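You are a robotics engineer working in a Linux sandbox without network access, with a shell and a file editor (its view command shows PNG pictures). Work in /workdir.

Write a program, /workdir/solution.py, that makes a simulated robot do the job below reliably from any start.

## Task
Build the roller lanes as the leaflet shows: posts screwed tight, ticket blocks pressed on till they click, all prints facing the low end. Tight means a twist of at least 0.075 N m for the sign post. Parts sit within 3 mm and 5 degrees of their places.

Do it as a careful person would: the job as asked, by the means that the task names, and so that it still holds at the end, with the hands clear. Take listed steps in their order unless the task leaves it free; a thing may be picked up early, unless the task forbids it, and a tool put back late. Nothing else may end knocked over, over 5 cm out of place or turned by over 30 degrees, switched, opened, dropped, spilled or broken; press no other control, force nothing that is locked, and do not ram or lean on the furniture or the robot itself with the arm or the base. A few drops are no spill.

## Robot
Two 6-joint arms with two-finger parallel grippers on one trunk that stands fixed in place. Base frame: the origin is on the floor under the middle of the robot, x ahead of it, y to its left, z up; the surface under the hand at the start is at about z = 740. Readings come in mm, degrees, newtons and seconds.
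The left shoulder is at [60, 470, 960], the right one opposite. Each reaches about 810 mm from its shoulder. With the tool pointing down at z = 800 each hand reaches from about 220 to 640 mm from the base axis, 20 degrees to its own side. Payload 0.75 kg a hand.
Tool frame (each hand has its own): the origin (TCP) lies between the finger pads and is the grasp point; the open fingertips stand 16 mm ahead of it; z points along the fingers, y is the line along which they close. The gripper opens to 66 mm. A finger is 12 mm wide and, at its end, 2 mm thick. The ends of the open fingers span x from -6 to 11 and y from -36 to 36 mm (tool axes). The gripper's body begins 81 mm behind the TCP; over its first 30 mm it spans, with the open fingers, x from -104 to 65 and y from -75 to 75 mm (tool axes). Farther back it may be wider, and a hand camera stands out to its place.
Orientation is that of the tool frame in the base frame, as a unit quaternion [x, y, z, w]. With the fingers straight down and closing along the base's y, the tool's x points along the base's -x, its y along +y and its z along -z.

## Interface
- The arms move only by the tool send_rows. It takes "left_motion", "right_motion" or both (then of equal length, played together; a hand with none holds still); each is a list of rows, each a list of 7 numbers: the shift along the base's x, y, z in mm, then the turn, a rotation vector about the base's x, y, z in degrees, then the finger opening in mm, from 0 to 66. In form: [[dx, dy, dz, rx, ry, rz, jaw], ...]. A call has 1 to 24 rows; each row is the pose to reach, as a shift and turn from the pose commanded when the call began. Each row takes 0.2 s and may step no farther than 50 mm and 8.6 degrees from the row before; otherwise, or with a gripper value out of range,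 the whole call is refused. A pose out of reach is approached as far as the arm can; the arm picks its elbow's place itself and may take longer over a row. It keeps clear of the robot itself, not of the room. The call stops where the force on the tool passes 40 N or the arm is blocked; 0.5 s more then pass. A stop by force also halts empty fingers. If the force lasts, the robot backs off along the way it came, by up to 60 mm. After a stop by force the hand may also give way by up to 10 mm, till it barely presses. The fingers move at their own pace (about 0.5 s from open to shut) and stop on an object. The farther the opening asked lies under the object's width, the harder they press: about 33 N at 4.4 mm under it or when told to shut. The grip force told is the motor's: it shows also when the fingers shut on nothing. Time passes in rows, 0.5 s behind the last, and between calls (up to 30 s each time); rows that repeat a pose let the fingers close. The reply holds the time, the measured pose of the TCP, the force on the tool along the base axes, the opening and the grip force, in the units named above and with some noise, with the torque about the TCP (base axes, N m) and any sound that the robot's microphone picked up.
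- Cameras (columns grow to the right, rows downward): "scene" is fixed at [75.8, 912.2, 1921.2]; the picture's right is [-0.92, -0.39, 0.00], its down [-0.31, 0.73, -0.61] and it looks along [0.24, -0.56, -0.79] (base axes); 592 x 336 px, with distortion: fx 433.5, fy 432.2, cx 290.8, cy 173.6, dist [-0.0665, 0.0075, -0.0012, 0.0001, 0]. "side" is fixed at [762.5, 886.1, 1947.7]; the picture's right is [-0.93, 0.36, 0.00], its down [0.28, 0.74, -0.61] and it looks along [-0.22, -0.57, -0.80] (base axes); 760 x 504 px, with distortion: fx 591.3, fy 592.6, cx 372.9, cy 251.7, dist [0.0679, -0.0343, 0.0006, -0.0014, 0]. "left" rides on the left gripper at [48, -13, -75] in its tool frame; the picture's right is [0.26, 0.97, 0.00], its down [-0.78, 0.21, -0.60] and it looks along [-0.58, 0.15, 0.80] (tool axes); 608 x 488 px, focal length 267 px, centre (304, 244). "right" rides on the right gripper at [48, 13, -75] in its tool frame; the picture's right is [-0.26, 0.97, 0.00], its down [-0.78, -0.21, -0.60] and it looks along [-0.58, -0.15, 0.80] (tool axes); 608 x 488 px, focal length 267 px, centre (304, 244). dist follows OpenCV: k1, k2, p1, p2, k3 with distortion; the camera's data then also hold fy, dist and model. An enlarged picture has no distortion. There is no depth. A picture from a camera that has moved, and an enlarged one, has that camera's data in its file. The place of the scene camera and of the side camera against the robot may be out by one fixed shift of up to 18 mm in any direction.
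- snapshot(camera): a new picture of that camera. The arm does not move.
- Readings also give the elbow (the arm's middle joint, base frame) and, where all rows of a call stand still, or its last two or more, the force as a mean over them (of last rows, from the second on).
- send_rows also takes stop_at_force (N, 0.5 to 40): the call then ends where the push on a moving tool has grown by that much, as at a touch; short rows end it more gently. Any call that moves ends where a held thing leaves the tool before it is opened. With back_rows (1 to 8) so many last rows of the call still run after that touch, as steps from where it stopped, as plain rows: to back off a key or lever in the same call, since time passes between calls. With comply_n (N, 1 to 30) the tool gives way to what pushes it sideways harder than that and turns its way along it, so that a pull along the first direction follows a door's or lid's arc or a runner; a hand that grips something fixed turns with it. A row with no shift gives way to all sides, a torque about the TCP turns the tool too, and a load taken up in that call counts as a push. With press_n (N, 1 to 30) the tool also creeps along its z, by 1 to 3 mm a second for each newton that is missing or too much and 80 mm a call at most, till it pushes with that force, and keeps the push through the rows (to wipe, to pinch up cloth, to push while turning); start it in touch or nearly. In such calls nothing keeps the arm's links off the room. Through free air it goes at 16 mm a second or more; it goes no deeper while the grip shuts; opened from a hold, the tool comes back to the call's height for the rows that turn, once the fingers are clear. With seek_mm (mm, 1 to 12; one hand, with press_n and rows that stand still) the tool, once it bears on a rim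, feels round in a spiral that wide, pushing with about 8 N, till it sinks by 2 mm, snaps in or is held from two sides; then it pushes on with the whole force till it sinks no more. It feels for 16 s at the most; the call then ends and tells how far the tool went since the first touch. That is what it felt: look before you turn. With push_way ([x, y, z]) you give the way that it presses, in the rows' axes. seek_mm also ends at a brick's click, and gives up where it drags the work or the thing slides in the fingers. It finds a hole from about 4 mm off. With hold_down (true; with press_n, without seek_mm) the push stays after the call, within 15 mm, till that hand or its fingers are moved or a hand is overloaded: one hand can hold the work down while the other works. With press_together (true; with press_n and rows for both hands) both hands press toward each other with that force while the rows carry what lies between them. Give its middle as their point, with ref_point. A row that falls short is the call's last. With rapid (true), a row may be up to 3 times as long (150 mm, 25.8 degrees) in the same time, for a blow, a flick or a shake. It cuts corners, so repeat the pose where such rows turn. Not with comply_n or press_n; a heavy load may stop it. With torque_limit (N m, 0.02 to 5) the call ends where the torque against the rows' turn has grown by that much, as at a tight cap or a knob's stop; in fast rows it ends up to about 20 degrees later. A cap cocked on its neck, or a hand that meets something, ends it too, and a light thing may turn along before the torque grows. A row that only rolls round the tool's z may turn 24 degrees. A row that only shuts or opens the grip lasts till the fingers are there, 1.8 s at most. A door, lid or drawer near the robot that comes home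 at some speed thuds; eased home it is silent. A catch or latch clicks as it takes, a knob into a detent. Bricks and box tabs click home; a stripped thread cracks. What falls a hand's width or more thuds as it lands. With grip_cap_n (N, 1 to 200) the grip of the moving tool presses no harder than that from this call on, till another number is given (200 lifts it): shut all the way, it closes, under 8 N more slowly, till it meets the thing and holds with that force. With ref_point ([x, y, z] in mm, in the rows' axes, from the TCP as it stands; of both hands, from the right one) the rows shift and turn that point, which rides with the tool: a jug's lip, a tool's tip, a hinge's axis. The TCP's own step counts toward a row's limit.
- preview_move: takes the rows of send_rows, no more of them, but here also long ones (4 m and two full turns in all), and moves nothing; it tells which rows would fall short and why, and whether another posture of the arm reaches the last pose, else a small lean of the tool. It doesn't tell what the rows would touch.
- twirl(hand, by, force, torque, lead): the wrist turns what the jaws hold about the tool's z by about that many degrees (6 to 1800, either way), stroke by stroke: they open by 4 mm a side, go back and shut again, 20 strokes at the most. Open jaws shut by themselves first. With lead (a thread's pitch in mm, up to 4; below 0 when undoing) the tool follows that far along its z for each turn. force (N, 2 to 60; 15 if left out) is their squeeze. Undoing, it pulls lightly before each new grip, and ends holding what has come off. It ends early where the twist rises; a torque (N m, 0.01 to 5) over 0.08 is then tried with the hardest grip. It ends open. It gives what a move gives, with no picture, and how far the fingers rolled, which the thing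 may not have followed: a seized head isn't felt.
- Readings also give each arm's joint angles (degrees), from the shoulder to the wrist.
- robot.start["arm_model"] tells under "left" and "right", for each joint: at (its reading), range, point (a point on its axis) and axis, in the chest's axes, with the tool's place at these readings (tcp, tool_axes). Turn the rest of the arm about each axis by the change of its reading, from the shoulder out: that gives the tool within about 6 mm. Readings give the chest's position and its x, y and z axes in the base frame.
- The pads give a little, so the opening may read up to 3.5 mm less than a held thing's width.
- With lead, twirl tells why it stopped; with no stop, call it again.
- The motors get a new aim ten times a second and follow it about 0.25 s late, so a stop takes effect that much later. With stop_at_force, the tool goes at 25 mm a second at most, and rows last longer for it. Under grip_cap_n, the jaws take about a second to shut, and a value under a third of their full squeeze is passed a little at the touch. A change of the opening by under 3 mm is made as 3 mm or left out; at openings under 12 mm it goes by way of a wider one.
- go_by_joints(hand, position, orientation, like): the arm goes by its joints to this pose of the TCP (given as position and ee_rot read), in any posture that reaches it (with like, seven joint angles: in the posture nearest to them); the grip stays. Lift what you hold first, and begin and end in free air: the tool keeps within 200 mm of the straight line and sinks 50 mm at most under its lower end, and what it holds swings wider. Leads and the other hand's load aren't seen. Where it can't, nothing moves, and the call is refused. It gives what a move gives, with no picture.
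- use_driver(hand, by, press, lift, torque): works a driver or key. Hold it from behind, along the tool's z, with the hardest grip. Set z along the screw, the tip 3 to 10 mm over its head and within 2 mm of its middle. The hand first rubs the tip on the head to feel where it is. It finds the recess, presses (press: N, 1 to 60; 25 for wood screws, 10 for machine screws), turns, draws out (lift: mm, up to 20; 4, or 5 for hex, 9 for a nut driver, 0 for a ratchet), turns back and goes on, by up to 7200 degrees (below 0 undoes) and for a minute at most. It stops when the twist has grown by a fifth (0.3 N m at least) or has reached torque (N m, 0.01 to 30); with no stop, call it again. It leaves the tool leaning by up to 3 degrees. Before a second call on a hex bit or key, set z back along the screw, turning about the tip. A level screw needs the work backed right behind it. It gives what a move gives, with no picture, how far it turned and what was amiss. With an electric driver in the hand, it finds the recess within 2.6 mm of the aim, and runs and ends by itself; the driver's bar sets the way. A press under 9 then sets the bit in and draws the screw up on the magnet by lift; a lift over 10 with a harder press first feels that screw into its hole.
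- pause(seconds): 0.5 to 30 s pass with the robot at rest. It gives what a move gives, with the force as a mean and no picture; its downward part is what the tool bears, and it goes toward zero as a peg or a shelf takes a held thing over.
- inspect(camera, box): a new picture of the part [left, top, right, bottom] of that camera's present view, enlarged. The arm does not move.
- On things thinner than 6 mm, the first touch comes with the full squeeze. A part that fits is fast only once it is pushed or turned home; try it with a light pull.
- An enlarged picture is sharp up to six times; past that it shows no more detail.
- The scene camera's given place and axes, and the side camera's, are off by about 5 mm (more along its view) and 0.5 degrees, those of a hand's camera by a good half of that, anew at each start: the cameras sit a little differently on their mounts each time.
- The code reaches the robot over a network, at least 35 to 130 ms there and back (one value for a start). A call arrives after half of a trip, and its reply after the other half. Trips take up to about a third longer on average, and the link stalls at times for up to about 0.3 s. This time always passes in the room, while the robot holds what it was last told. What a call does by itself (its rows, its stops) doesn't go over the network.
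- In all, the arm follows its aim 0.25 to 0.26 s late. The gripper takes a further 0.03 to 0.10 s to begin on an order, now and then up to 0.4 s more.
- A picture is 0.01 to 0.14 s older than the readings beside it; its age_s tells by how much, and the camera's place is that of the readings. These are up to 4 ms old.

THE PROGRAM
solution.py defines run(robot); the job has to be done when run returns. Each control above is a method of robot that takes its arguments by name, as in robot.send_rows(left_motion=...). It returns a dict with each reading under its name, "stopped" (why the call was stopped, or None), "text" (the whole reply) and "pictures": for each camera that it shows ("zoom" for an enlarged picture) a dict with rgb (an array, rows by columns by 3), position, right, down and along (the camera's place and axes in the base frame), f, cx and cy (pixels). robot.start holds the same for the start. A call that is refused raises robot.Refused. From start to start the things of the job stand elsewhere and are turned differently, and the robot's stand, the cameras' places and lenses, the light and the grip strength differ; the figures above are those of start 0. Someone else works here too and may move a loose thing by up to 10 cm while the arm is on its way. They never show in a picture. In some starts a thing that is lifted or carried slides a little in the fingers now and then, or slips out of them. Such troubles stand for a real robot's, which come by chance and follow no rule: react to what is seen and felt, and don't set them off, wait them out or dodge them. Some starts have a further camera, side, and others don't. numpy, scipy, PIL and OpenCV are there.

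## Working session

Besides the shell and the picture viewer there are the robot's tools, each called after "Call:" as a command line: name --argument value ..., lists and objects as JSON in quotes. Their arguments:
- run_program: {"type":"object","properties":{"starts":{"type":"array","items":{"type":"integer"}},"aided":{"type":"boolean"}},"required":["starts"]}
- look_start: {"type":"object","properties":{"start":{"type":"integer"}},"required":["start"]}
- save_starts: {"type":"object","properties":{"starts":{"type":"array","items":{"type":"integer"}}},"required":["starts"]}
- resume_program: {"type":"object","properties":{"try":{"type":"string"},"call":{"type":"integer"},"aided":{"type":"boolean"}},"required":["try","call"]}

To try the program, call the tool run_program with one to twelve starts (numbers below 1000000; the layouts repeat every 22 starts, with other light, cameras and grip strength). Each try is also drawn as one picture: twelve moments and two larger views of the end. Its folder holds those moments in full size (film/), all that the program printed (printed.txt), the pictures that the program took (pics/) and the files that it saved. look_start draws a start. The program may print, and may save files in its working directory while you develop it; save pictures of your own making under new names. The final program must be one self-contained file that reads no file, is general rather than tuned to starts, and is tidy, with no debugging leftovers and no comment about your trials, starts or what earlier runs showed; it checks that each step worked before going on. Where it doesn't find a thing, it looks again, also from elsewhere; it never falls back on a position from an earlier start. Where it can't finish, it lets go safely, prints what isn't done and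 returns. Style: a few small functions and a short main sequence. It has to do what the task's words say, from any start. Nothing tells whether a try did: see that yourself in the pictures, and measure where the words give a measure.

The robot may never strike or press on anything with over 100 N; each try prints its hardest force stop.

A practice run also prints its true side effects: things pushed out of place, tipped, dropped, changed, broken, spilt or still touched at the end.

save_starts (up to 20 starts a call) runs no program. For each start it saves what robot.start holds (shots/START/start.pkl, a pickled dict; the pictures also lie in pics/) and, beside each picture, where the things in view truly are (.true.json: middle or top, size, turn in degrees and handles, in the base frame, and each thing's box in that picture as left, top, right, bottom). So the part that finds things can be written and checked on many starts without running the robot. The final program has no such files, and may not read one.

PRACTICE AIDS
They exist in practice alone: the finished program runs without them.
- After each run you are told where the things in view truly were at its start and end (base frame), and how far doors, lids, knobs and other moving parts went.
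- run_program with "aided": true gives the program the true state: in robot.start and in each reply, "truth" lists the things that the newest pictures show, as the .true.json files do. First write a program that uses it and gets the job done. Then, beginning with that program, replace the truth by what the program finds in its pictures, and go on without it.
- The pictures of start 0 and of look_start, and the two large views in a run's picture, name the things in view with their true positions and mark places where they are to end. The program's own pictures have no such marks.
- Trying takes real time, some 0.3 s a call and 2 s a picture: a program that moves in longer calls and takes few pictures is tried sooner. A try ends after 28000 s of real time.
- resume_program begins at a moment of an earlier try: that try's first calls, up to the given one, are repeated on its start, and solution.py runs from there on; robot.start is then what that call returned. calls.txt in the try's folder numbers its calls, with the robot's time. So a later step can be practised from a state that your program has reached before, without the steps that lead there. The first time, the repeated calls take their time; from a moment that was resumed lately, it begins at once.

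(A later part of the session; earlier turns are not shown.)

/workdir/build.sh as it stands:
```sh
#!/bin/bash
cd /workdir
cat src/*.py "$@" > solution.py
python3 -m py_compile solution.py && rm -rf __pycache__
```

```bash
cd /workdir && cat src/g_world.py src/h_plan.py src/i_skills.py
```

```text
# ---------------------------------------------------------------- the things on the table

PALM = box((-104, 65), (-75, 75), (-111, -81)) + box((28, 68), (-35, 35), (-85, -66))
WRIST = box((-104, 45), (-45, 45), (-245, -111))
PALM_POINTS = np.vstack([corners(np.linspace(-104, 65, 10), np.linspace(-75, 75, 9), (-111, -81)),
                         corners((28, 48, 68), np.linspace(-35, 35, 5), [-66]),
                         corners((-104, -55, 0, 45), (-45, 0, 45), np.linspace(-245, -130, 6))])


@lru_cache(maxsize=32)
def hand(opening):
    return fingers(opening) + PALM + WRIST


def apart(one, here, other, there):
    """About how far two shapes are from each other."""
    into = inverse(here) @ there
    return min(one.distance(carry(into, other.cloud)).min(), other.distance(carry(inverse(into), one.cloud)).min())


def spins(axis, step):
    return np.array([pose(by=axis * degrees) for degrees in range(0, 360, step)])


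def pinch(points, axis, width, depth, cost=0.0, rolls=(np.eye(4),)):
    """Grips that close along an axis, from all sides: the tool's pose, the point held, the width and a cost."""
    first = np.cross(axis, Z if axis[2] == 0 else X)
    frame = pose(by=np.column_stack([first, axis, np.cross(first, axis)]))
    flips = spins(Z, 180) if len(rolls) == 1 else [np.eye(4)]
    return [(roll @ pose(point) @ frame @ flip @ tilt @ pose((-2.5, 0, -depth)), point, width, cost)
            for point in points for roll in rolls for flip in flips for tilt in spins(Y, 10)]


class Kind:
    """A sort of thing: its shape, how deep it goes into its seat, its grips and its symmetries."""

    def __init__(self, name, shape, entry=0.0, grips=(), same=(np.eye(4),)):
        self.name, self.shape, self.entry, self.same = name, shape, entry, np.array(same)
        self.middle = (shape.cloud.min(0) + shape.cloud.max(0)) / 2
        self.grips, self.points, self.widths, self.costs = (np.array([grip[k] for grip in grips]) for k in range(4))

    def opening(self, k):
        return min(self.widths[k] + 12, 66)

    @lru_cache(maxsize=None)
    def fits(self, k):
        """Whether the open hand in this grip stays clear of the part itself."""
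        return apart(hand(self.opening(k)), self.grips[k], self.shape, np.eye(4)) > 1.5


ROLLS, SPINS = spins(X, 15), spins(Z, 15)
KINDS = {kind.name: kind for kind in (
    Kind("deck", DECK),
    Kind("holder", HOLDER),
    Kind("post", POST, 11.5, same=SPINS,
         grips=pinch([(0, 0, 70)], Y, 15, 6, 0, SPINS) + pinch([(0, 0, 92), (0, 0, 44)], Y, 15, 6, 0.3, SPINS)),
    Kind("rail", RAIL, 11,
         grips=pinch([(0, 12, 27), (0, -36, 22)], X, 16, 5) + pinch([(0, 60, 32), (0, -78, 42)], X, 16, 5, 0.8)
         + pinch([(0, 12, 20)], Z, 40, 10, 1)),
    Kind("roller", ROLLER, 24.5, same=np.concatenate([ROLLS, ROLLS @ flat(0, 0, 0, 180)]),
         grips=pinch([(0, 0, 0)], Y, 22, 9.5, 0, ROLLS) + pinch([(0, 0, 0)], Y, 22, 13, 0.5, ROLLS)
         + pinch([(-22, 0, 0), (22, 0, 0)], Y, 22, 12, 0.8, ROLLS)),
    Kind("stop", STOP, 50.5, same=spins(Z, 180),
         grips=pinch([(0, 0, 42)], Y, 9, 7) + pinch([(-24, 0, 42), (24, 0, 42)], Y, 9, 7, 0.8)
         + pinch([(-30, 0, 30), (0, 0, 30), (30, 0, 30)], Z, 60, 14, 1)),
    Kind("block", BLOCK, 12,
         grips=pinch([(0, 0, 20)], Y, 18, 6) + pinch([(-18, 0, 20), (18, 0, 20)], Y, 18, 6, 0.4)
         + pinch([(-18, 0, 16), (0, 0, 16), (18, 0, 16)], Z, 32, 11, 0.2) + pinch([(0, 0, 16)], X, 60, 11, 2)),
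    Kind("header", HEADER, 19,
         grips=pinch([(0, -12, 34)], Y, 4, 4) + pinch([(-35, -12, 34), (35, -12, 34)], Y, 4, 4, 0.5)
         + pinch([(-70, -12, 34), (70, -12, 34)], Y, 4, 4, 1.2) + pinch([(x, -8, 25) for x in (-40, 0, 40)], Z, 50, 10, 1)))}


class Thing:
    """A part or a fixture; one that sits in a fixture has its pose given in that fixture's frame."""

    def __init__(self, kind, local, fixture=None):
        self.kind, self.shape, self.local, self.fixture = kind, kind.shape, local, fixture

    @property
    def place(self):
        return self.fixture.place @ self.local if self.fixture else self.local

    @property
    def middle(self):
        return carry(self.place, self.kind.middle)


class Relief:
    """The heights of things over the table and the shapes in the air, for a quick test of where a hand may be."""

    CORNER, CELL, SIZE = np.array([0.0, -900.0]), 2.0, np.array([550, 900])

    def __init__(self, things, aloft=()):
        heights, self.aloft = np.full(self.SIZE[::-1], TABLE, np.float32), aloft
        solids = [carry(thing.place, solid) for thing in things for solid in thing.shape.solids]
        for solid in sorted(solids, key=lambda s: s[:, 2].max()):
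            cv2.fillConvexPoly(heights, cv2.convexHull(self.cells(solid)), solid[:, 2].max())
        self.near, self.far = (cv2.dilate(heights, cv2.getStructuringElement(cv2.MORPH_ELLIPSE, (n, n))) for n in (3, 11))

    def cells(self, points):
        return np.rint((points[..., :2] - self.CORNER) / self.CELL).clip(0, self.SIZE - 1).astype(np.int32)

    def room(self, points, wide=True):
        """How far some points keep from all that is there."""
        column, row = self.cells(points).T
        above = points[:, 2] - (self.far if wide else self.near)[row, column]
        return min([above.min()] + [shape.distance(carry(inverse(at), points)).min() for shape, at in self.aloft])

    def admits(self, tool, opening):
        return self.room(carry(tool, fingers(opening).cloud), False) > 0.5 and self.room(carry(tool, PALM_POINTS)) > 5


# ---------------------------------------------------------------- planning

Grip = namedtuple("Grip", "arm k nudge opening")
DEAR = 7.0


def strain(arm, tools, lift=0.0):
    """What tool poses cost an arm: leaning and the ends of its range count, out of reach is endless."""
    lean, costs = angle(tools[..., :3, 2], -UP), np.full(tools.shape[:-2], np.inf)
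    near = (lean < 75) & (arm.stretch(tools) < REACH)
    if near.any():
        spare = np.minimum(arm.spare(tools[near]), arm.spare(pose(lift * UP) @ tools[near]) + 3)
        costs[near] = np.where(spare > 3, (lean[near] / 40) ** 2 + 6 / spare.clip(1), np.inf)
    return costs


def cheapest(costs, limit=DEAR):
    """The indices of an array's entries under a limit, the least first."""
    under = np.argwhere(costs < limit)
    return [tuple(index) for index in under[np.argsort(costs[costs < limit], kind="stable")]]


def raised(arm, tool, by):
    """A pose higher up, drawn in toward the shoulder as far as the reach needs it."""
    tool = shifted(tool, by * UP)
    inward = unit((arm.shoulder - tool[:3, 3]) * [1, 1, 0])
    while arm.stretch(tool) > REACH - 2 and length((arm.shoulder - tool[:3, 3])[:2]) > 200:
        tool = shifted(tool, 2 * inward)
    return tool


class Takes:
    """The ways for an arm to take a part. A loose part may be met askew, as the closing fingers swing it into line."""

    def __init__(self, arm, thing, relief):
        self.arm, self.thing, self.relief = arm, thing, relief
        kind, place = thing.kind, thing.place
        self.nudges = np.zeros((1, 3)) if thing.fixture else np.outer([0, -15, 15, -30, 30, -45, 45], UP)
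        if kind.name == "header" and not thing.fixture:
            self.nudges = np.vstack([self.nudges[:5], np.outer([-20, 20, -35, 35], place[:3, 0])])
        points = carry(place, kind.points)
        self.tools = np.array([place @ kind.grips] * len(self.nudges))
        for tools, nudge in zip(self.tools, self.nudges):
            tools[:, :3, 3] -= points
            tools[:, :3] = turn(nudge) @ tools[:, :3]
            tools[:, :3, 3] += points
        self.costs = strain(arm, self.tools, 25) + kind.costs + (length(self.nudges)[:, None] / 15) ** 0.8

    def grip(self, n, k):
        """This way as a grip, or None where the hand has no room."""
        kind, place, tool = self.thing.kind, self.thing.place, self.tools[n, k]
        opening = min(kind.opening(k) + 0.8 * length(self.nudges[n]), 66)
        free = self.relief.admits(tool, opening) and self.relief.admits(backed(tool, 20), opening) and kind.fits(k)
        if free and n:
            swung = carry(tool @ inverse(kind.grips[k]), kind.shape.cloud)
            free = (self.relief.room(swung[swung[:, 2] > TABLE + 12], False) > -8
                    and apart(hand(opening), tool, kind.shape, place) > 2)
        return Grip(self.arm, k, self.nudges[n], opening) if free else None


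class Sets:
    """What it costs an arm to set a part down, in each grip, at the best of some places."""

    def __init__(self, arm, kind, places, relief):
        self.arm, self.kind, self.places, self.relief = arm, kind, places, relief
        self.costs = strain(arm, places[:, None] @ kind.grips, kind.entry + 15) + kind.costs
        self.least, self.known = self.costs.min(0), {}

    def cost(self, k):
        if k not in self.known:
            kind = self.kind
            free = (self.costs[n, k] for n, in cheapest(self.costs[:, k])
                    if self.relief.admits(self.places[n] @ kind.grips[k], kind.opening(k)) and kind.fits(k))
            self.known[k] = next(free, np.inf)
        return self.known[k]

    @cached_property
    def good(self):
        return [k for k, in cheapest(self.least) if self.cost(k) < DEAR]


@lru_cache(maxsize=2)
def offers(arm):
    """Tool poses in which an arm can hold a part out to the other one, and their costs."""
    tools = np.array([pointing((x, arm.sign * 15, 985), heading, lean, -arm.sign * toward) for x in (270, 350)
                      for heading in range(0, 360, 20) for lean in (15, 35, 55, 72) for toward in range(0, 181, 30)])
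    spare = np.minimum(arm.spare(tools), arm.spare(tools @ pose((0, 0, -60))))
    return tools[spare > 8], 6 / spare[spare > 8]


def meeting(giver, kind, hold, width, sets):
    """The best way to pass a held part to the other hand: its cost, the giver's pose and the taker's grip."""
    taker, (tools, costs), best, tried = sets.arm, offers(giver), (np.inf, None, None), 0
    takings = hold @ kind.grips[sets.good].reshape(-1, 4, 4)
    splay = angle(takings[:, :3, 2], Z)
    extra = np.array([sets.cost(k) for k in sets.good]) + np.where(splay > 55, ((splay - 100) / 60) ** 2, np.inf)
    for n, in cheapest(extra)[:300]:
        k, taking = sets.good[n], takings[n]
        if extra[n] > best[0] or tried > 25:
            break
        if all(apart(hand(round(width)), np.eye(4), hand(opening), backed(taking, by)) > 7
               for opening, by in ((kind.opening(k), 0), (66, 55))):
            tried += 1
            spare = np.minimum(taker.spare(tools @ taking), taker.spare(tools @ backed(taking, 70)))
            gap = giver.sign * (tools @ [0, 0, -HAND, 1] - tools @ taking @ [0, 0, -HAND, 1])[:, 1]
            total = np.where((spare > 8) & (gap > 170), costs + 6 / spare.clip(1) + 60 / gap.clip(1), np.inf) + extra[n]
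            if total.min() < best[0]:
                best = total.min(), tools[total.argmin()], k
    return best


def plan(takes, sets):
    """The first grip of the cheapest way to bring a part to its place, and that way's cost."""
    best = np.inf, None
    for take, put in zip(takes, sets):
        for n, k in cheapest(take.costs + put.least, 2 * DEAR):
            if take.costs[n, k] + put.least[k] > best[0]:
                break
            grip = take.grip(n, k) if take.costs[n, k] + put.cost(k) < best[0] else None
            if grip:
                best = take.costs[n, k] + put.cost(k), grip
    for take, put in zip(takes, sets[::-1]):
        if best[0] < 4 or not put.good:
            continue
        kind, grips = put.kind, ((take.costs[n, k], take.grip(n, k)) for n, k in cheapest(take.costs))
        for cost, grip in itertools.islice((pair for pair in grips if pair[1]), 40):
            if cost + 2.5 > best[0]:
                break
            cost += 2 + meeting(take.arm, kind, inverse(kind.grips[grip.k]), kind.widths[grip.k], put)[0]
            if cost < best[0]:
                best = cost, grip
    return best


def travel(arm, goal, relief, load=np.empty((0, 3))):
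    """Swings an arm to a pose, over or round whatever is in between."""
    points = np.vstack([fingers(round(arm.width)).cloud[::3], PALM_POINTS, load[::2]])
    ends = [relief.room(carry(tool, points)) for tool in (arm.tool, goal)]
    asides = [(0, up) for up in range(0, 300, 50)] + [(90, 0), (90, 90)]
    for away, back in sorted(itertools.product(asides, repeat=2), key=np.sum):
        marks = [raised(arm, backed(tool, by), up) for tool, (by, up) in ((arm.tool, away), (goal, back)) if by or up]
        joints = arm.joints(np.array([arm.tool, *marks, goal]))
        path = np.vstack([np.linspace(a, b, 14) for a, b in zip(joints, joints[1:])])
        if (all(arm.spare(mark) > 0 for mark in marks)
                and all(relief.room(carry(arm.forward(q), points)) > min(25, min(ends) - 3) for q in path)):
            return arm.swing(*marks, goal)
    raise Trouble("no free way for the %s hand" % arm.side)


# ---------------------------------------------------------------- handling

AHEAD, BETWEEN = (152, 0, 456, 244), (152, 70, 456, 314)


class Bench:
    """The two arms and all that is known of the table."""

    def __init__(self, robot):
        self.arms = self.left, self.right = Arm(robot, "left"), Arm(robot, "right")
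        self.things = []

    def relief(self, *without):
        return Relief([thing for thing in self.things if thing not in without])

    def hiders(self, near, *without):
        return [(thing.shape, thing.place) for thing in self.things
                if thing not in without and thing.fixture not in without and length(thing.middle - near) < 200]

    def whole(self, fixture, *without):
        """A fixture's shape with all that sits in it."""
        return sum((thing.shape.at(thing.local) for thing in self.things
                    if thing.fixture is fixture and thing not in without), fixture.shape)


def snap(arm, part=None):
    reply = arm.robot.inspect(camera=arm.side, box=list(part)) if part else arm.robot.snapshot(camera=arm.side)
    return View(arm, reply["pictures"]["zoom" if part else arm.side])


def level(where, z):
    return flat(*where[:2, 3], z, yaw_of(where))


def sight_fixture(bench, views, fixture, held=None, hiders=()):
    """A fixture's pose as these views show it, which cancels the arm's own error there."""
    shape = bench.whole(fixture, held)
    fit = Fit(views, shape, fixture.place, (2, 2, 2, 0.6, 0.6, 0.8), (10, 6, 4, 3, 2), hiders)
    say("  fixture", fixture.kind.name, "%.2f" % fit.share, fit.count, step_of(inverse(fixture.place) @ fit.place), fit.doubt)
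    show(views, [(shape, fit.place)], hiders)
    if fit.share < 0.4:
        raise Trouble("the %s is not where it was" % fixture.kind.name)
    fixture.local = level(fit.place, fixture.local[2, 3])
    return fit.place


def sight_loose(bench, views, thing):
    shape, guess = thing.shape.at(inverse(pose(thing.middle)) @ thing.place), pose(thing.middle)
    hiders = bench.hiders(thing.middle, thing)
    starts = [guess] + scan(views[0], shape, guess, lattice((10, 10, 0, 0, 0, 8), (11, 11, 1, 1, 1, 5)), hiders, 2)
    fit = max((Fit(views, shape, start, (4, 4, 2.5, 1.5, 1.5, 4), (8, 5, 3, 2, 2), hiders) for start in starts),
              key=lambda f: f.count)
    say("  loose", thing.kind.name, "%.2f" % fit.share, fit.count, step_of(inverse(guess) @ fit.place), fit.doubt)
    show(views, [(shape, fit.place)], hiders)
    if fit.share < 0.4:
        raise Trouble("the %s is not where it was" % thing.kind.name)
    thing.local = fit.place @ inverse(guess) @ thing.place
    return thing.place


def sight_held(views, thing, hold):
    """Where a part really sits in the fingers: it can slide along the pads and swing between them."""
    shape, tool = thing.shape.at(hold), views[0].tool
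    starts = [tool] + scan(views[0], shape, tool, lattice((6, 0, 6, 0, 9, 0), (13, 1, 7, 1, 19, 1)), best=3)
    fit = max((Fit(views, shape, start, (3, 0.6, 3, 0.8, 4, 0.8), (10, 6, 4, 3, 2, 2)) for start in starts),
              key=lambda f: f.count)
    say("  held", thing.kind.name, "%.2f" % fit.share, fit.count, step_of(inverse(tool) @ fit.place), fit.doubt)
    show(views, [(shape, fit.place)])
    return inverse(tool) @ fit.place @ hold


def pick(bench, arm, thing, k):
    """Looks at a part, takes it in one of its grips and lifts it; gives its pose in the tool frame."""
    kind, everything = thing.kind, bench.relief()
    hovers = (raised(arm, backed(thing.place @ kind.grips[k], 55), up) for up in range(0, 200, 15))
    arm.grip(66)
    travel(arm, next(tool for tool in hovers if everything.admits(shifted(tool, -8 * UP), 66)), everything)
    if thing.fixture:
        place = sight_fixture(bench, [snap(arm)], thing.fixture) @ thing.local
    else:
        place = sight_loose(bench, [snap(arm)], thing)
    tool = place @ kind.grips[k]
    arm.grip(kind.opening(k))
    arm.line(backed(tool, 20), pace=15)
    arm.line(tool, pace=8)
    arm.settle(tool, 1.0, tries=3)
    say("  at grip", arm.miss(tool))
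    arm.grip(0)
    arm.grip(0)
    state(arm, "  shut")
    if not -4.5 < arm.width - kind.widths[k] < 1.5:
        raise Trouble("the fingers missed the %s" % kind.name)
    hold = inverse(tool) @ place
    arm.line(shifted(arm.tool, 22 * UP), pace=4)
    state(arm, "  lifted")
    arm.line(raised(arm, arm.tool, 40))
    return hold


def best_turn(arm, thing, place, hold, relief, opening):
    """Of the poses that are the same for a part's shape, the one that suits the hand best."""
    tools = place @ thing.kind.same @ inverse(hold)
    costs = strain(arm, tools)
    for n in np.argsort(costs):
        if costs[n] < np.inf and relief.admits(tools[n], opening):
            return thing.kind.same[n]
    raise Trouble("the %s can't be set down in this grip" % thing.kind.name)


def sink(arm, tool, point, push):
    """Goes down to a pose in short steps and pushes; gives how far above it the part has stopped."""
    arm.line(tool, pace=3, push=0 * UP)
    arm.press(-push * UP, point)
    return -arm.miss(tool, point)[2]


def insert(bench, arm, thing, hold, seat, opening):
    """Carries a held part over its seat on the deck, lowers it in and lets go."""
    kind, deck, relief = thing.kind, bench.deck, bench.relief(thing)
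    seat = seat @ best_turn(arm, thing, deck.place @ seat, hold, relief, opening)
    tool = deck.place @ seat @ inverse(hold)
    travel(arm, raised(arm, tool, kind.entry + 25), relief, carry(hold, thing.shape.cloud))
    for attempt in range(5):
        views = [snap(arm, BETWEEN), snap(arm)]
        hold = sight_held(views, thing, hold)
        place = sight_fixture(bench, views[::-1], deck, thing, [(thing.shape, arm.tool @ hold)]) @ seat
        tool, point = place @ inverse(hold), hold[:3, 3]
        arm.line(shifted(tool, (kind.entry + 14) * UP))
        arm.approach(shifted(tool, (kind.entry + 3) * UP), point)
        say("  over", arm.miss(tool, point), turn_of(tool @ inverse(arm.tool)))
        left = sink(arm, shifted(tool, (kind.entry - 6) * UP), point, 3) + kind.entry - 6
        say("  entered", left, arm.miss(tool, point), arm.force)
        if left < kind.entry - 3.5:
            if kind.name != "post":
                left = sink(arm, tool, point, 8)
            state(arm, "  sunk %.1f %s" % (left, arm.miss(tool, point)))
            if left < 2.5 or kind.name == "post":
                break
        show([snap(arm)], [])
        arm.relax()
        arm.line(shifted(tool, (kind.entry + 12) * UP), pace=5)
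    else:
        raise Trouble("the %s doesn't go in" % kind.name)
    arm.relax()
    arm.grip(opening)
    thing.local, thing.fixture = seat, deck
    withdraw(arm)


def withdraw(arm):
    arm.line(backed(arm.tool, 20), pace=6)
    arm.line(raised(arm, arm.tool, 50))


def stroke_for(arm, post, relief):
    """The tool poses of the best stroke that an arm can make round a post, clockwise, and their cost."""
    strokes = []
    for tilt in range(-50, 51, 10):
        grip = pose((0, 0, 72), (180, 0, 0)) @ pose(by=(0, tilt, 0)) @ pose((-2.5, 0, -6))
        tools = post.place @ spins(-Z, 8) @ grip
        rolls = arm.joints(tools)[:, 5]
        good = [spare > 6 and relief.admits(tool, 30) for spare, tool in zip(arm.spare(tools), tools)]
        good = good & (abs(rolls - np.roll(rolls, 1)) < 30)
        for first in range(len(tools)):
            count = int(np.cumprod(np.roll(good, -first))[:22].sum())
            if count > 4:
                stroke = np.roll(tools, -first, axis=0)[:count]
                strokes.append((strain(arm, stroke).mean() + 20 / count, arm, stroke))
    return strokes


def screw(bench, post, turns):
    """Turns a post down its stud, stroke by stroke, till the fingers slip on it."""
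    relief = bench.relief(post)
    strokes = [stroke for arm in bench.arms for stroke in stroke_for(arm, post, relief)]
    _, arm, stroke = min(strokes, key=lambda s: s[0])
    say("stroke", arm.side, len(stroke), angle(stroke[0, :3, 2], -UP))
    stroke, middle = inverse(bench.deck.place) @ stroke, len(stroke) // 2
    arm.grip(40)
    travel(arm, raised(arm, backed(bench.deck.place @ stroke[middle], 30), 45), bench.relief())
    stroke = sight_fixture(bench, [snap(arm)], bench.deck) @ stroke
    path = arm.joints(stroke)
    arm.line(stroke[middle], pace=10)
    arm.grip(30)
    arm.follow(path[middle::-1])
    for _ in range(int(np.ceil(turns * 360 / 8 / (len(path) - 1)))):
        arm.settle(stroke[0], 1.5, tries=2)
        arm.grip(0)
        arm.follow([path[0], *path], push=-2 * UP)
        state(arm, "  stroke %s" % arm.miss(stroke[-1]))
        say("     ", [(t["centre"], t["yaw"], t["tilt"]) for t in arm.robot.snapshot(camera=arm.side)["truth"] if t["name"] in ("sign post", "lane deck") and t["centre"][1] > -300])
        arm.grip(30)
        arm.follow(path[::-1])
    withdraw(arm)
```

```bash
cd /workdir && cat dev/common.py dev/e12.py tools/off.py tools/lay.py tools/t24.py tools/mont.py
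```

```text
import pickle, time, os
np.set_printoptions(precision=2, suppress=True, linewidth=200)
LOG=[]
out=open('out.txt','w')
def say(*a): print(*a,file=out,flush=True)
def slim(r): return {a:b for a,b in r.items() if a not in('pictures','truth','arm_model')}
def state(A,tag=''):
    r=A.reply; say(tag,A.tool[:3,3],'F',A.force,'M',r[A.side+'_torque'],'w',A.width,r[A.side+'_grasp_force'],r['stopped'] or '',words(r))
def words(r):
    return ' | '.join(l for l in r['text'].split('\n') if not l.startswith(('left_','right_','chest','truth','clock','stopped: None','right joints allow','left joints allow')))[:400]
SHOWN=[0]
def show(views,things,hiders=()):
    ims=[]
    for view in views:
        im=(255*(view.rgb[:,:,::-1]/255.)**.75).astype(np.uint8)
        for shape,where in things:
            P,D=view.samples(shape,where,hiders,6)
            for u in view.pixels(carry(inverse(view.camera)@where,P)): cv2.circle(im,(int(u[0]*16),int(u[1]*16)),12,(0,0,255),-1,cv2.LINE_AA,4)
        ims.append(im)
    SHOWN[0]+=1; cv2.imwrite('s%03d.jpg'%SHOWN[0],np.hstack(ims)); say('    [s%03d]'%SHOWN[0])
_snap=snap
def snap(A,box=None,tag=''):
    v=_snap(A,box)
    LOG.append(dict(kind='pic',side=A.side,read=A.read.copy(),width=A.width,tag=tag,n=SHOWN[0]+1,pic=dict(rgb=v.rgb,f=v.focal,cx=v.centre[0]+.5,cy=v.centre[1]+.5,**dict(zip(('right','down','along','position'),(A.forward(A.read)@pose(A.mounts[-1][:3],A.mounts[-1][3:]))[:3].T))))); return v
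CAMP={'left':np.array([48.,-13,-75]),'right':np.array([48.,13,-75])}
def viewpose(A,target,heading,lean,toward,d,off=18):
    T=pointing((0,0,0),heading,lean,toward); a=np.array([-np.sin(np.radians(off)),A.sign*.08,np.cos(np.radians(off))])
    return shifted(T,np.array(target,float)-T[:3,:3]@(CAMP[A.side]+d*a))
def save(): pickle.dump(LOG,open('log.pkl','wb'))
def truth(robot,name): return [t for t in robot.start['truth'] if t['name']==name]
def find(view,deck,wide,hiders=()):
    G=scan(view,DECK,deck,lattice((wide,wide,0,0,0,wide/6),(2*int(wide/3)+1,2*int(wide/3)+1,1,1,1,5)),best=2)
    F=[Fit([view],DECK,g,(20,20,20,5,5,5),(16,10,6,4,3,2,2) if wide>10 else (4,3,2),hiders) for g in G+[deck]]
    return max(F,key=lambda f:f.count)
def park(A): A.swing(pointing((300,A.sign*470,1050),0))
def setup(robot):
    B=Bench(robot); L,R=B.arms
    for A in (L,R): park(A)
    start=os.getcwd().split('start')[-1]; name=f'/workdir/tmp/cal_{start}.pkl'
    if os.path.exists(name):
        c=pickle.load(open(name,'rb'))
        for A in (L,R): A.offsets,A.mount_error,A.mounts=c[A.side]
        deck=c['deck']
    else:
        rng=np.random.default_rng(2); t=truth(robot,'lane deck')[0]; c=t['centre']; deck=flat(*c[:2],DECK_TOP,t['yaw']); S=[]
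        for A in (L,R):
            sg=A.sign; views=[]
            while len(views)<10:
                T=viewpose(A,[c[0]+rng.uniform(-50,50),c[1]+rng.uniform(-50,50),757],rng.uniform(-200,70)*sg,rng.uniform(0,35),-sg*rng.uniform(-20,110),rng.uniform(230,400))
                if T[2,3]>920 and A.spare(T)>8 and T[0,3]<600: views.append((A.joints(T)[5],T))
            views.sort(key=lambda v:v[0])
            for n,(_,T) in enumerate(views):
                A.swing(T); v=snap(A,tag='deck'); f=find(v,deck,42 if n<4 else 15)
                if f.share>.6: S.append(sight_of(v,f)); deck,m=calibrate([L,R],S,deck)
            park(A)
        print(len(S),m,deck[:3,3],yaw_of(deck))
        pickle.dump(dict(deck=deck,**{A.side:(A.offsets,A.mount_error,A.mounts) for A in (L,R)}),open(name,'wb'))
    B.deck=Thing(KINDS['deck'],deck); B.things=[B.deck]
    return B
def stock(B,rack):
    B.holder=H=Thing(KINDS['holder'],rack); B.things.append(H)
    B.things+=[Thing(KINDS['rail'],flat(x,0,0),H) for x in (0,50,100)]+[Thing(KINDS['post'],flat(x,40,0),H) for x in (160,215)]+[Thing(KINDS['stop'],flat(185,y,-12),H) for y in (-35,-85)]
def of(B,name): return [t for t in B.things if t.kind.name==name]
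def direct(B,A,thing,seat):
    relief=B.relief(thing); kind=thing.kind
    a,_=grips_at(A,kind,[thing.place],60,relief); b,w=grips_at(A,kind,B.deck.place@seat@kind.same,kind.entry+20,relief,a)
    c=a+b+kind.costs; k=int(c.argmin()); say('plan',kind.name,A.side,k,c[k],a[k],b[k],step_of(kind.grips[k])); return k,c[k]
_take=Arm.take
def take(self,reply):
    _take(self,reply)
    if hasattr(self,'aim'): LOG.append(dict(kind='take',side=self.side,aim=self.aim.copy(),read=self.read.copy(),r=slim(reply),tag=getattr(self,'tag','')))
Arm.take=take
def run(robot):
    try: main(robot)
    finally: save()
def survey_poses(arm):
    spots=[(270,430,0),(420,430,0),(500,420,22),(480,150,22),(410,160,0),(270,150,0)]
    return [raised(arm,pointing((x,arm.sign*y,1090),0,lean),0) for x,y,lean in spots]
def main(robot):
    L,R=Arm(robot,'left'),Arm(robot,'right')
    for A in (L,R): park(A)
    for A in (L,R):
        for T in survey_poses(A): A.swing(T); snap(A,None,'survey')
        park(A)
    robot.start.update({k:v for k,v in A.reply.items() if k.startswith(('left_','right_'))})
    B=setup(robot)
"""offline helpers: load src, fake arms"""
import sys,pickle,glob,json,time
sys.path.insert(0,'/workdir/tools')
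for f in sorted(glob.glob('/workdir/src/*.py')): exec(compile(open(f).read(),f,'exec'),globals())
from util import loadpic, grid
from mont import mont
np.set_printoptions(precision=2, suppress=True, linewidth=200)
class FakeRobot:
    def __init__(s,start): s.start=pickle.load(open(f'/workdir/shots/{start}/start.pkl','rb'))
def arms_for(start):
    r=FakeRobot(start); return {s:Arm(r,s) for s in ('left','right')}
def view_of(A,e):
    a=A[e['side']]; a.read=e['read']; a.width=e['width']; return View(a,e['pic'])
def draw(view,things,scale=2,im=None,col=(0,0,255),hiders=(),gamma=1.0):
    if im is None: im=cv2.resize((255*(view.rgb[:,:,::-1]/255.)**gamma).astype(np.uint8),None,fx=scale,fy=scale,interpolation=cv2.INTER_CUBIC)
    for shape,where in things:
        P,D=view.samples(shape,where,hiders,4/scale*1.5)
        for u in view.pixels(carry(inverse(view.camera)@where,P)): cv2.circle(im,(int((u[0]+.5)*scale*16-8),int((u[1]+.5)*scale*16-8)),10,col,-1,cv2.LINE_AA,4)
    return im
def ray(view,uv):
    c=view.camera; return c[:3,3],unit(c[:3,:3]@np.r_[(np.array(uv,float)-view.centre)/view.focal,1])
def meet(rays):
    M=[np.eye(3)-np.outer(d,d) for o,d in rays]; p=np.linalg.solve(sum(M),sum(m@o for m,(o,d) in zip(M,rays)))
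    return p,[round(float(length(m@(p-o))),2) for m,(o,d) in zip(M,rays)]
def on_plane(r,where,axis,value):
    i=inverse(where); o=carry(i,r[0]); d=i[:3,:3]@r[1]; return o+d*(value-o[axis])/d[axis]
def load_run(run):
    run=glob.glob(f'/workdir/runs/{run:03d}_*')[0] if isinstance(run,int) else run
    start=int(run.split('start')[-1]); A=arms_for(start); c=pickle.load(open(f'/workdir/tmp/cal_{start}.pkl','rb'))
    for s,a in A.items(): a.offsets,a.mount_error,a.mounts=c[s]
    L=pickle.load(open(run+'/log.pkl','rb')); V={}
    for e in L:
        if e['kind']=='pic': v=view_of(A,e); v.entry=e; V.setdefault(e['tag'],[]).append(v)
    return A,V,c['deck'],L
def rectify(view,where,axis,value,us,vs,k=6,gamma=.7,step=10):
    ax=[i for i in range(3) if i!=axis]; U,W=np.meshgrid(np.arange(us[0],us[1],1/k),np.arange(vs[1],vs[0],-1/k)); P=np.full(U.shape+(3,),float(value)); P[...,ax[0]]=U; P[...,ax[1]]=W
    im=cv2.remap((255*(view.rgb[:,:,::-1]/255.)**gamma).astype(np.uint8),view.pixels(carry(inverse(view.camera)@where,P)).astype(np.float32),None,cv2.INTER_CUBIC)
    for u in range(-400,400,step):
        for w in range(-400,400,step):
            p=(int((u-us[0])*k),int((vs[1]-w)*k)); cv2.drawMarker(im,p,(0,0,255),0,4,1)
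        cv2.putText(im,str(u),(int((u-us[0])*k)-8,10),0,.35,(0,255,255),1); cv2.putText(im,str(u),(0,int((vs[1]-u)*k)+4),0,.35,(0,255,255),1)
    return im
def param_fit(views,build,p0,where,reaches=(8,6,4,3,2,2),sig=2.0,free=(3,3,3,.3,.3,2),wob=(.4,.4,.4,.1,.1,.1),hiders=()):
    names=list(p0); p=np.array([p0[n] for n in names],float); pf=p.copy(); n=len(p); x=np.zeros(6*(len(views)+1))
    mk=lambda p:build(**dict(zip(names,p)))
    for reach in reaches:
        S=mk(p); dE=[(mk(p+np.eye(n)[k]*.01).edges-S.edges)/.01 for k in range(n)]; rows=[]; res=[]; ws=[]
        for i,v in enumerate(views):
            f=Fit.__new__(Fit); f.place=stepped(stepped(where,x[:6]),x[6*i+6:6*i+12]); m=f.match(v,S,hiders,reach)
            if m is None: continue
            miss,slope,plain=f.misses(*m); P=m[1]; a,b=S.edges[:,0],S.edges[:,1]; d=b-a
            t=(((P[:,None]-a)*d).sum(2)/np.maximum((d*d).sum(1),1e-9)).clip(0,1); k=length(P[:,None]-a-t[...,None]*d).argmin(1); t=t[np.arange(len(P)),k][:,None]
            J=np.zeros((len(P),n+len(x)))
            for j in range(n): J[:,j]=((dE[j][k,0]*(1-t)+dE[j][k,1]*t)*slope[:,:3]).sum(1)
            J[:,n:n+6]=slope; J[:,n+6*i+6:n+6*i+12]=slope; rows.append(J); res.append(miss); ws.append(plain)
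        J=np.vstack(rows); r=np.concatenate(res); w0=np.concatenate(ws); W=1/np.r_[np.full(n,sig),free,np.tile(wob,len(views))]**2; d=np.zeros(J.shape[1]); cur=np.r_[p-pf,x]
        for it in range(6):
            w=w0/(1+((r-J@d)/(.3*reach))**2)**2; H=J.T*w@J+np.diag(W); d=np.linalg.solve(H,J.T*w@r-W*cur)
        p=p+d[:n]; x=x+d[n:]
    sd=np.sqrt(np.diag(np.linalg.inv(H)))
    print(' '.join('%s=%.2f(%.2f)'%t for t in zip(names,p,sd))); where=stepped(where,x[:6]); print(' pose',where[:3,3],yaw_of(where),'share %.2f'%np.mean((abs(r-J@d)<1)&(w0>0)))
    return mk(p),[stepped(where,x[6*i+6:6*i+12]) for i in range(len(views))]
from off import *
def truths(start):
    out=[]
    for f in glob.glob(f'/workdir/shots/{start}/pics/*.true.json'):
        for t in json.load(open(f))['things']:
            if not any(o['name']==t['name'] and o['centre']==t['centre'] for o in out): out.append(t)
    return out
if __name__=='__main__':
    names={}
    for s in range(20):
        T=truths(s); d=[t for t in T if t['name']=='lane deck'][0]
        for t in T: names[t['name']]=names.get(t['name'],0)+1
        row=[]
        for t in T:
            if t['name']=='roller' or 'block' in t['name']:
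                c=np.array(t['centre'][:2]); r=[length(c-[60,y]) for y in (470,-470)]; i=int(np.argmin(r)); b=np.degrees(np.arctan2(c[1]-(470,-470)[i],c[0]-60))
                if min(r)>585: row.append('%s%s(%d,%d)r%d off%d'%(t['name'][0],'LR'[i],*c,min(r),abs((t['yaw']-b+90)%180-90)))
        front=[(t['name'][0],*map(int,t['centre'][:2])) for t in T if (t['name']=='roller' or 'block' in t['name']) and t['centre'][0]<d['centre'][0]-100 and abs(t['centre'][1]-d['centre'][1])<170]
        print(s,sum(t['name']=='roller' for t in T),sum('block' in t['name'] for t in T),' '.join(row),'| front',front)
    print(names)
    print([(s,t['tilt'],t['foot_top_z']) for s in range(20) for t in truths(s) if 'block' in t['name']])
from lay import *
say=lambda *a:None
def world(s):
    B=Bench(FakeRobot(s)); T=truths(s); g=lambda n:[t for t in T if t['name']==n]
    d=g('lane deck')[0]; B.deck=Thing(KINDS['deck'],flat(*d['centre'][:2],DECK_TOP,d['yaw']))
    r=max(g('side rail'),key=lambda t:t['centre'][1]); B.holder=H=Thing(KINDS['holder'],flat(*r['centre'][:2],756,r['yaw']))
    B.things=[B.deck,H]+[Thing(KINDS['rail'],flat(x,0,0),H) for x in (0,50,100)]+[Thing(KINDS['post'],flat(x,40,0),H) for x in (160,215)]+[Thing(KINDS['stop'],flat(185,y,-12),H) for y in (-35,-85)]
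    h=g('header sign')[0]; B.things.append(Thing(KINDS['header'],flat(*h['centre'][:2],740,h['yaw'])@flat(0,2,0)))
    B.things+=[Thing(KINDS['roller'],flat(*t['centre'],t['yaw'])) for t in g('roller')]
    B.things+=[Thing(KINDS['block'],flat(x,y,749,w)@pose(by=(90,0,0))@pose((0,0,-16))) for x,y,w in ((560,600,30),(420,640,100))]
    return B
SEATS=[('post',flat(x,126,0)) for x in LANES]+[('rail',flat(x,0,0)) for x in RAIL_LINES]+[('roller',flat(x,*a)) for a in AXLES for x in LANES]+[('block',flat(x,-127,0)) for x in LANES]+[('stop',flat(x,-94,5)) for x in LANES]+[('header',flat(0,126,100))]
if __name__=='__main__':
  for s in map(int,sys.argv[1:]):
    B=world(s); row=[]; t0=time.time()
    for name,seat in SEATS:
        t=[t for t in B.things if t.kind.name==name and t.fixture is not B.deck][0]; rel=B.relief(t)
        takes=[Takes(a,t,rel) for a in B.arms]; sets=[Sets(a,t.kind,B.deck.place@seat@t.kind.same,rel) for a in B.arms]
        c,g=plan(takes,sets)
        if g: row.append('%s%.1f%s%s%s'%(name[:2],c,g.arm.side[0],'' if abs(c-sets[g.arm.side=='right'].cost(g.k)-takes[g.arm.side=='right'].costs[[np.allclose(n,g.nudge) for n in takes[0].nudges].index(True),g.k])<1e-6 else '>','n%d'%length(g.nudge) if g.nudge.any() else ''))
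        else: row.append('%s--%s%s'%(name[:2].upper(),'t' if not any(k.grip(*i) for k in takes for i in cheapest(k.costs)) else '','s' if not any(p.good for p in sets) else ''))
        t.local,t.fixture=seat,B.deck
    print(s,np.rint(B.deck.place[:2,3]),round(yaw_of(B.deck.place)),' '.join(row),'%.0fs'%(time.time()-t0),flush=True)
import sys, cv2, numpy as np
def mont(files, out, cols=2, w=760, rot=None):
    ims=[]
    for f in files:
        im=cv2.imread(f) if isinstance(f,str) else f
        if rot: im=cv2.rotate(im,cv2.ROTATE_180)
        h=int(im.shape[0]*w/im.shape[1]); im=cv2.resize(im,(w,h),interpolation=cv2.INTER_AREA if w<im.shape[1] else cv2.INTER_CUBIC)
        if isinstance(f,str): cv2.putText(im,f.split('/')[-1],(4,14),0,0.45,(0,0,255),1)
        ims.append(im)
    H=max(i.shape[0] for i in ims)
    ims=[cv2.copyMakeBorder(i,0,H-i.shape[0],0,0,0) for i in ims]
    while len(ims)%cols: ims.append(np.zeros_like(ims[0]))
    cv2.imwrite(out,np.vstack([np.hstack(ims[i:i+cols]) for i in range(0,len(ims),cols)]))
if __name__=='__main__':
    a=sys.argv[1:]
    mont(a[3:],a[0],int(a[1]),int(a[2]))
```

```bash
cd /workdir && ./build.sh dev/common.py dev/e12.py && ls tmp | head -30 && df -h . | tail -1
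```

```text
a.png
b.png
h0.png
h1.png
h2.png
h3.png
h4.png
h5.png
h6.png
m.png
m2.png
m3.png
masks.pkl
res.pkl
res2.pkl
res3.pkl
/dev/vda        252G  2.0G   80G   3% /
```

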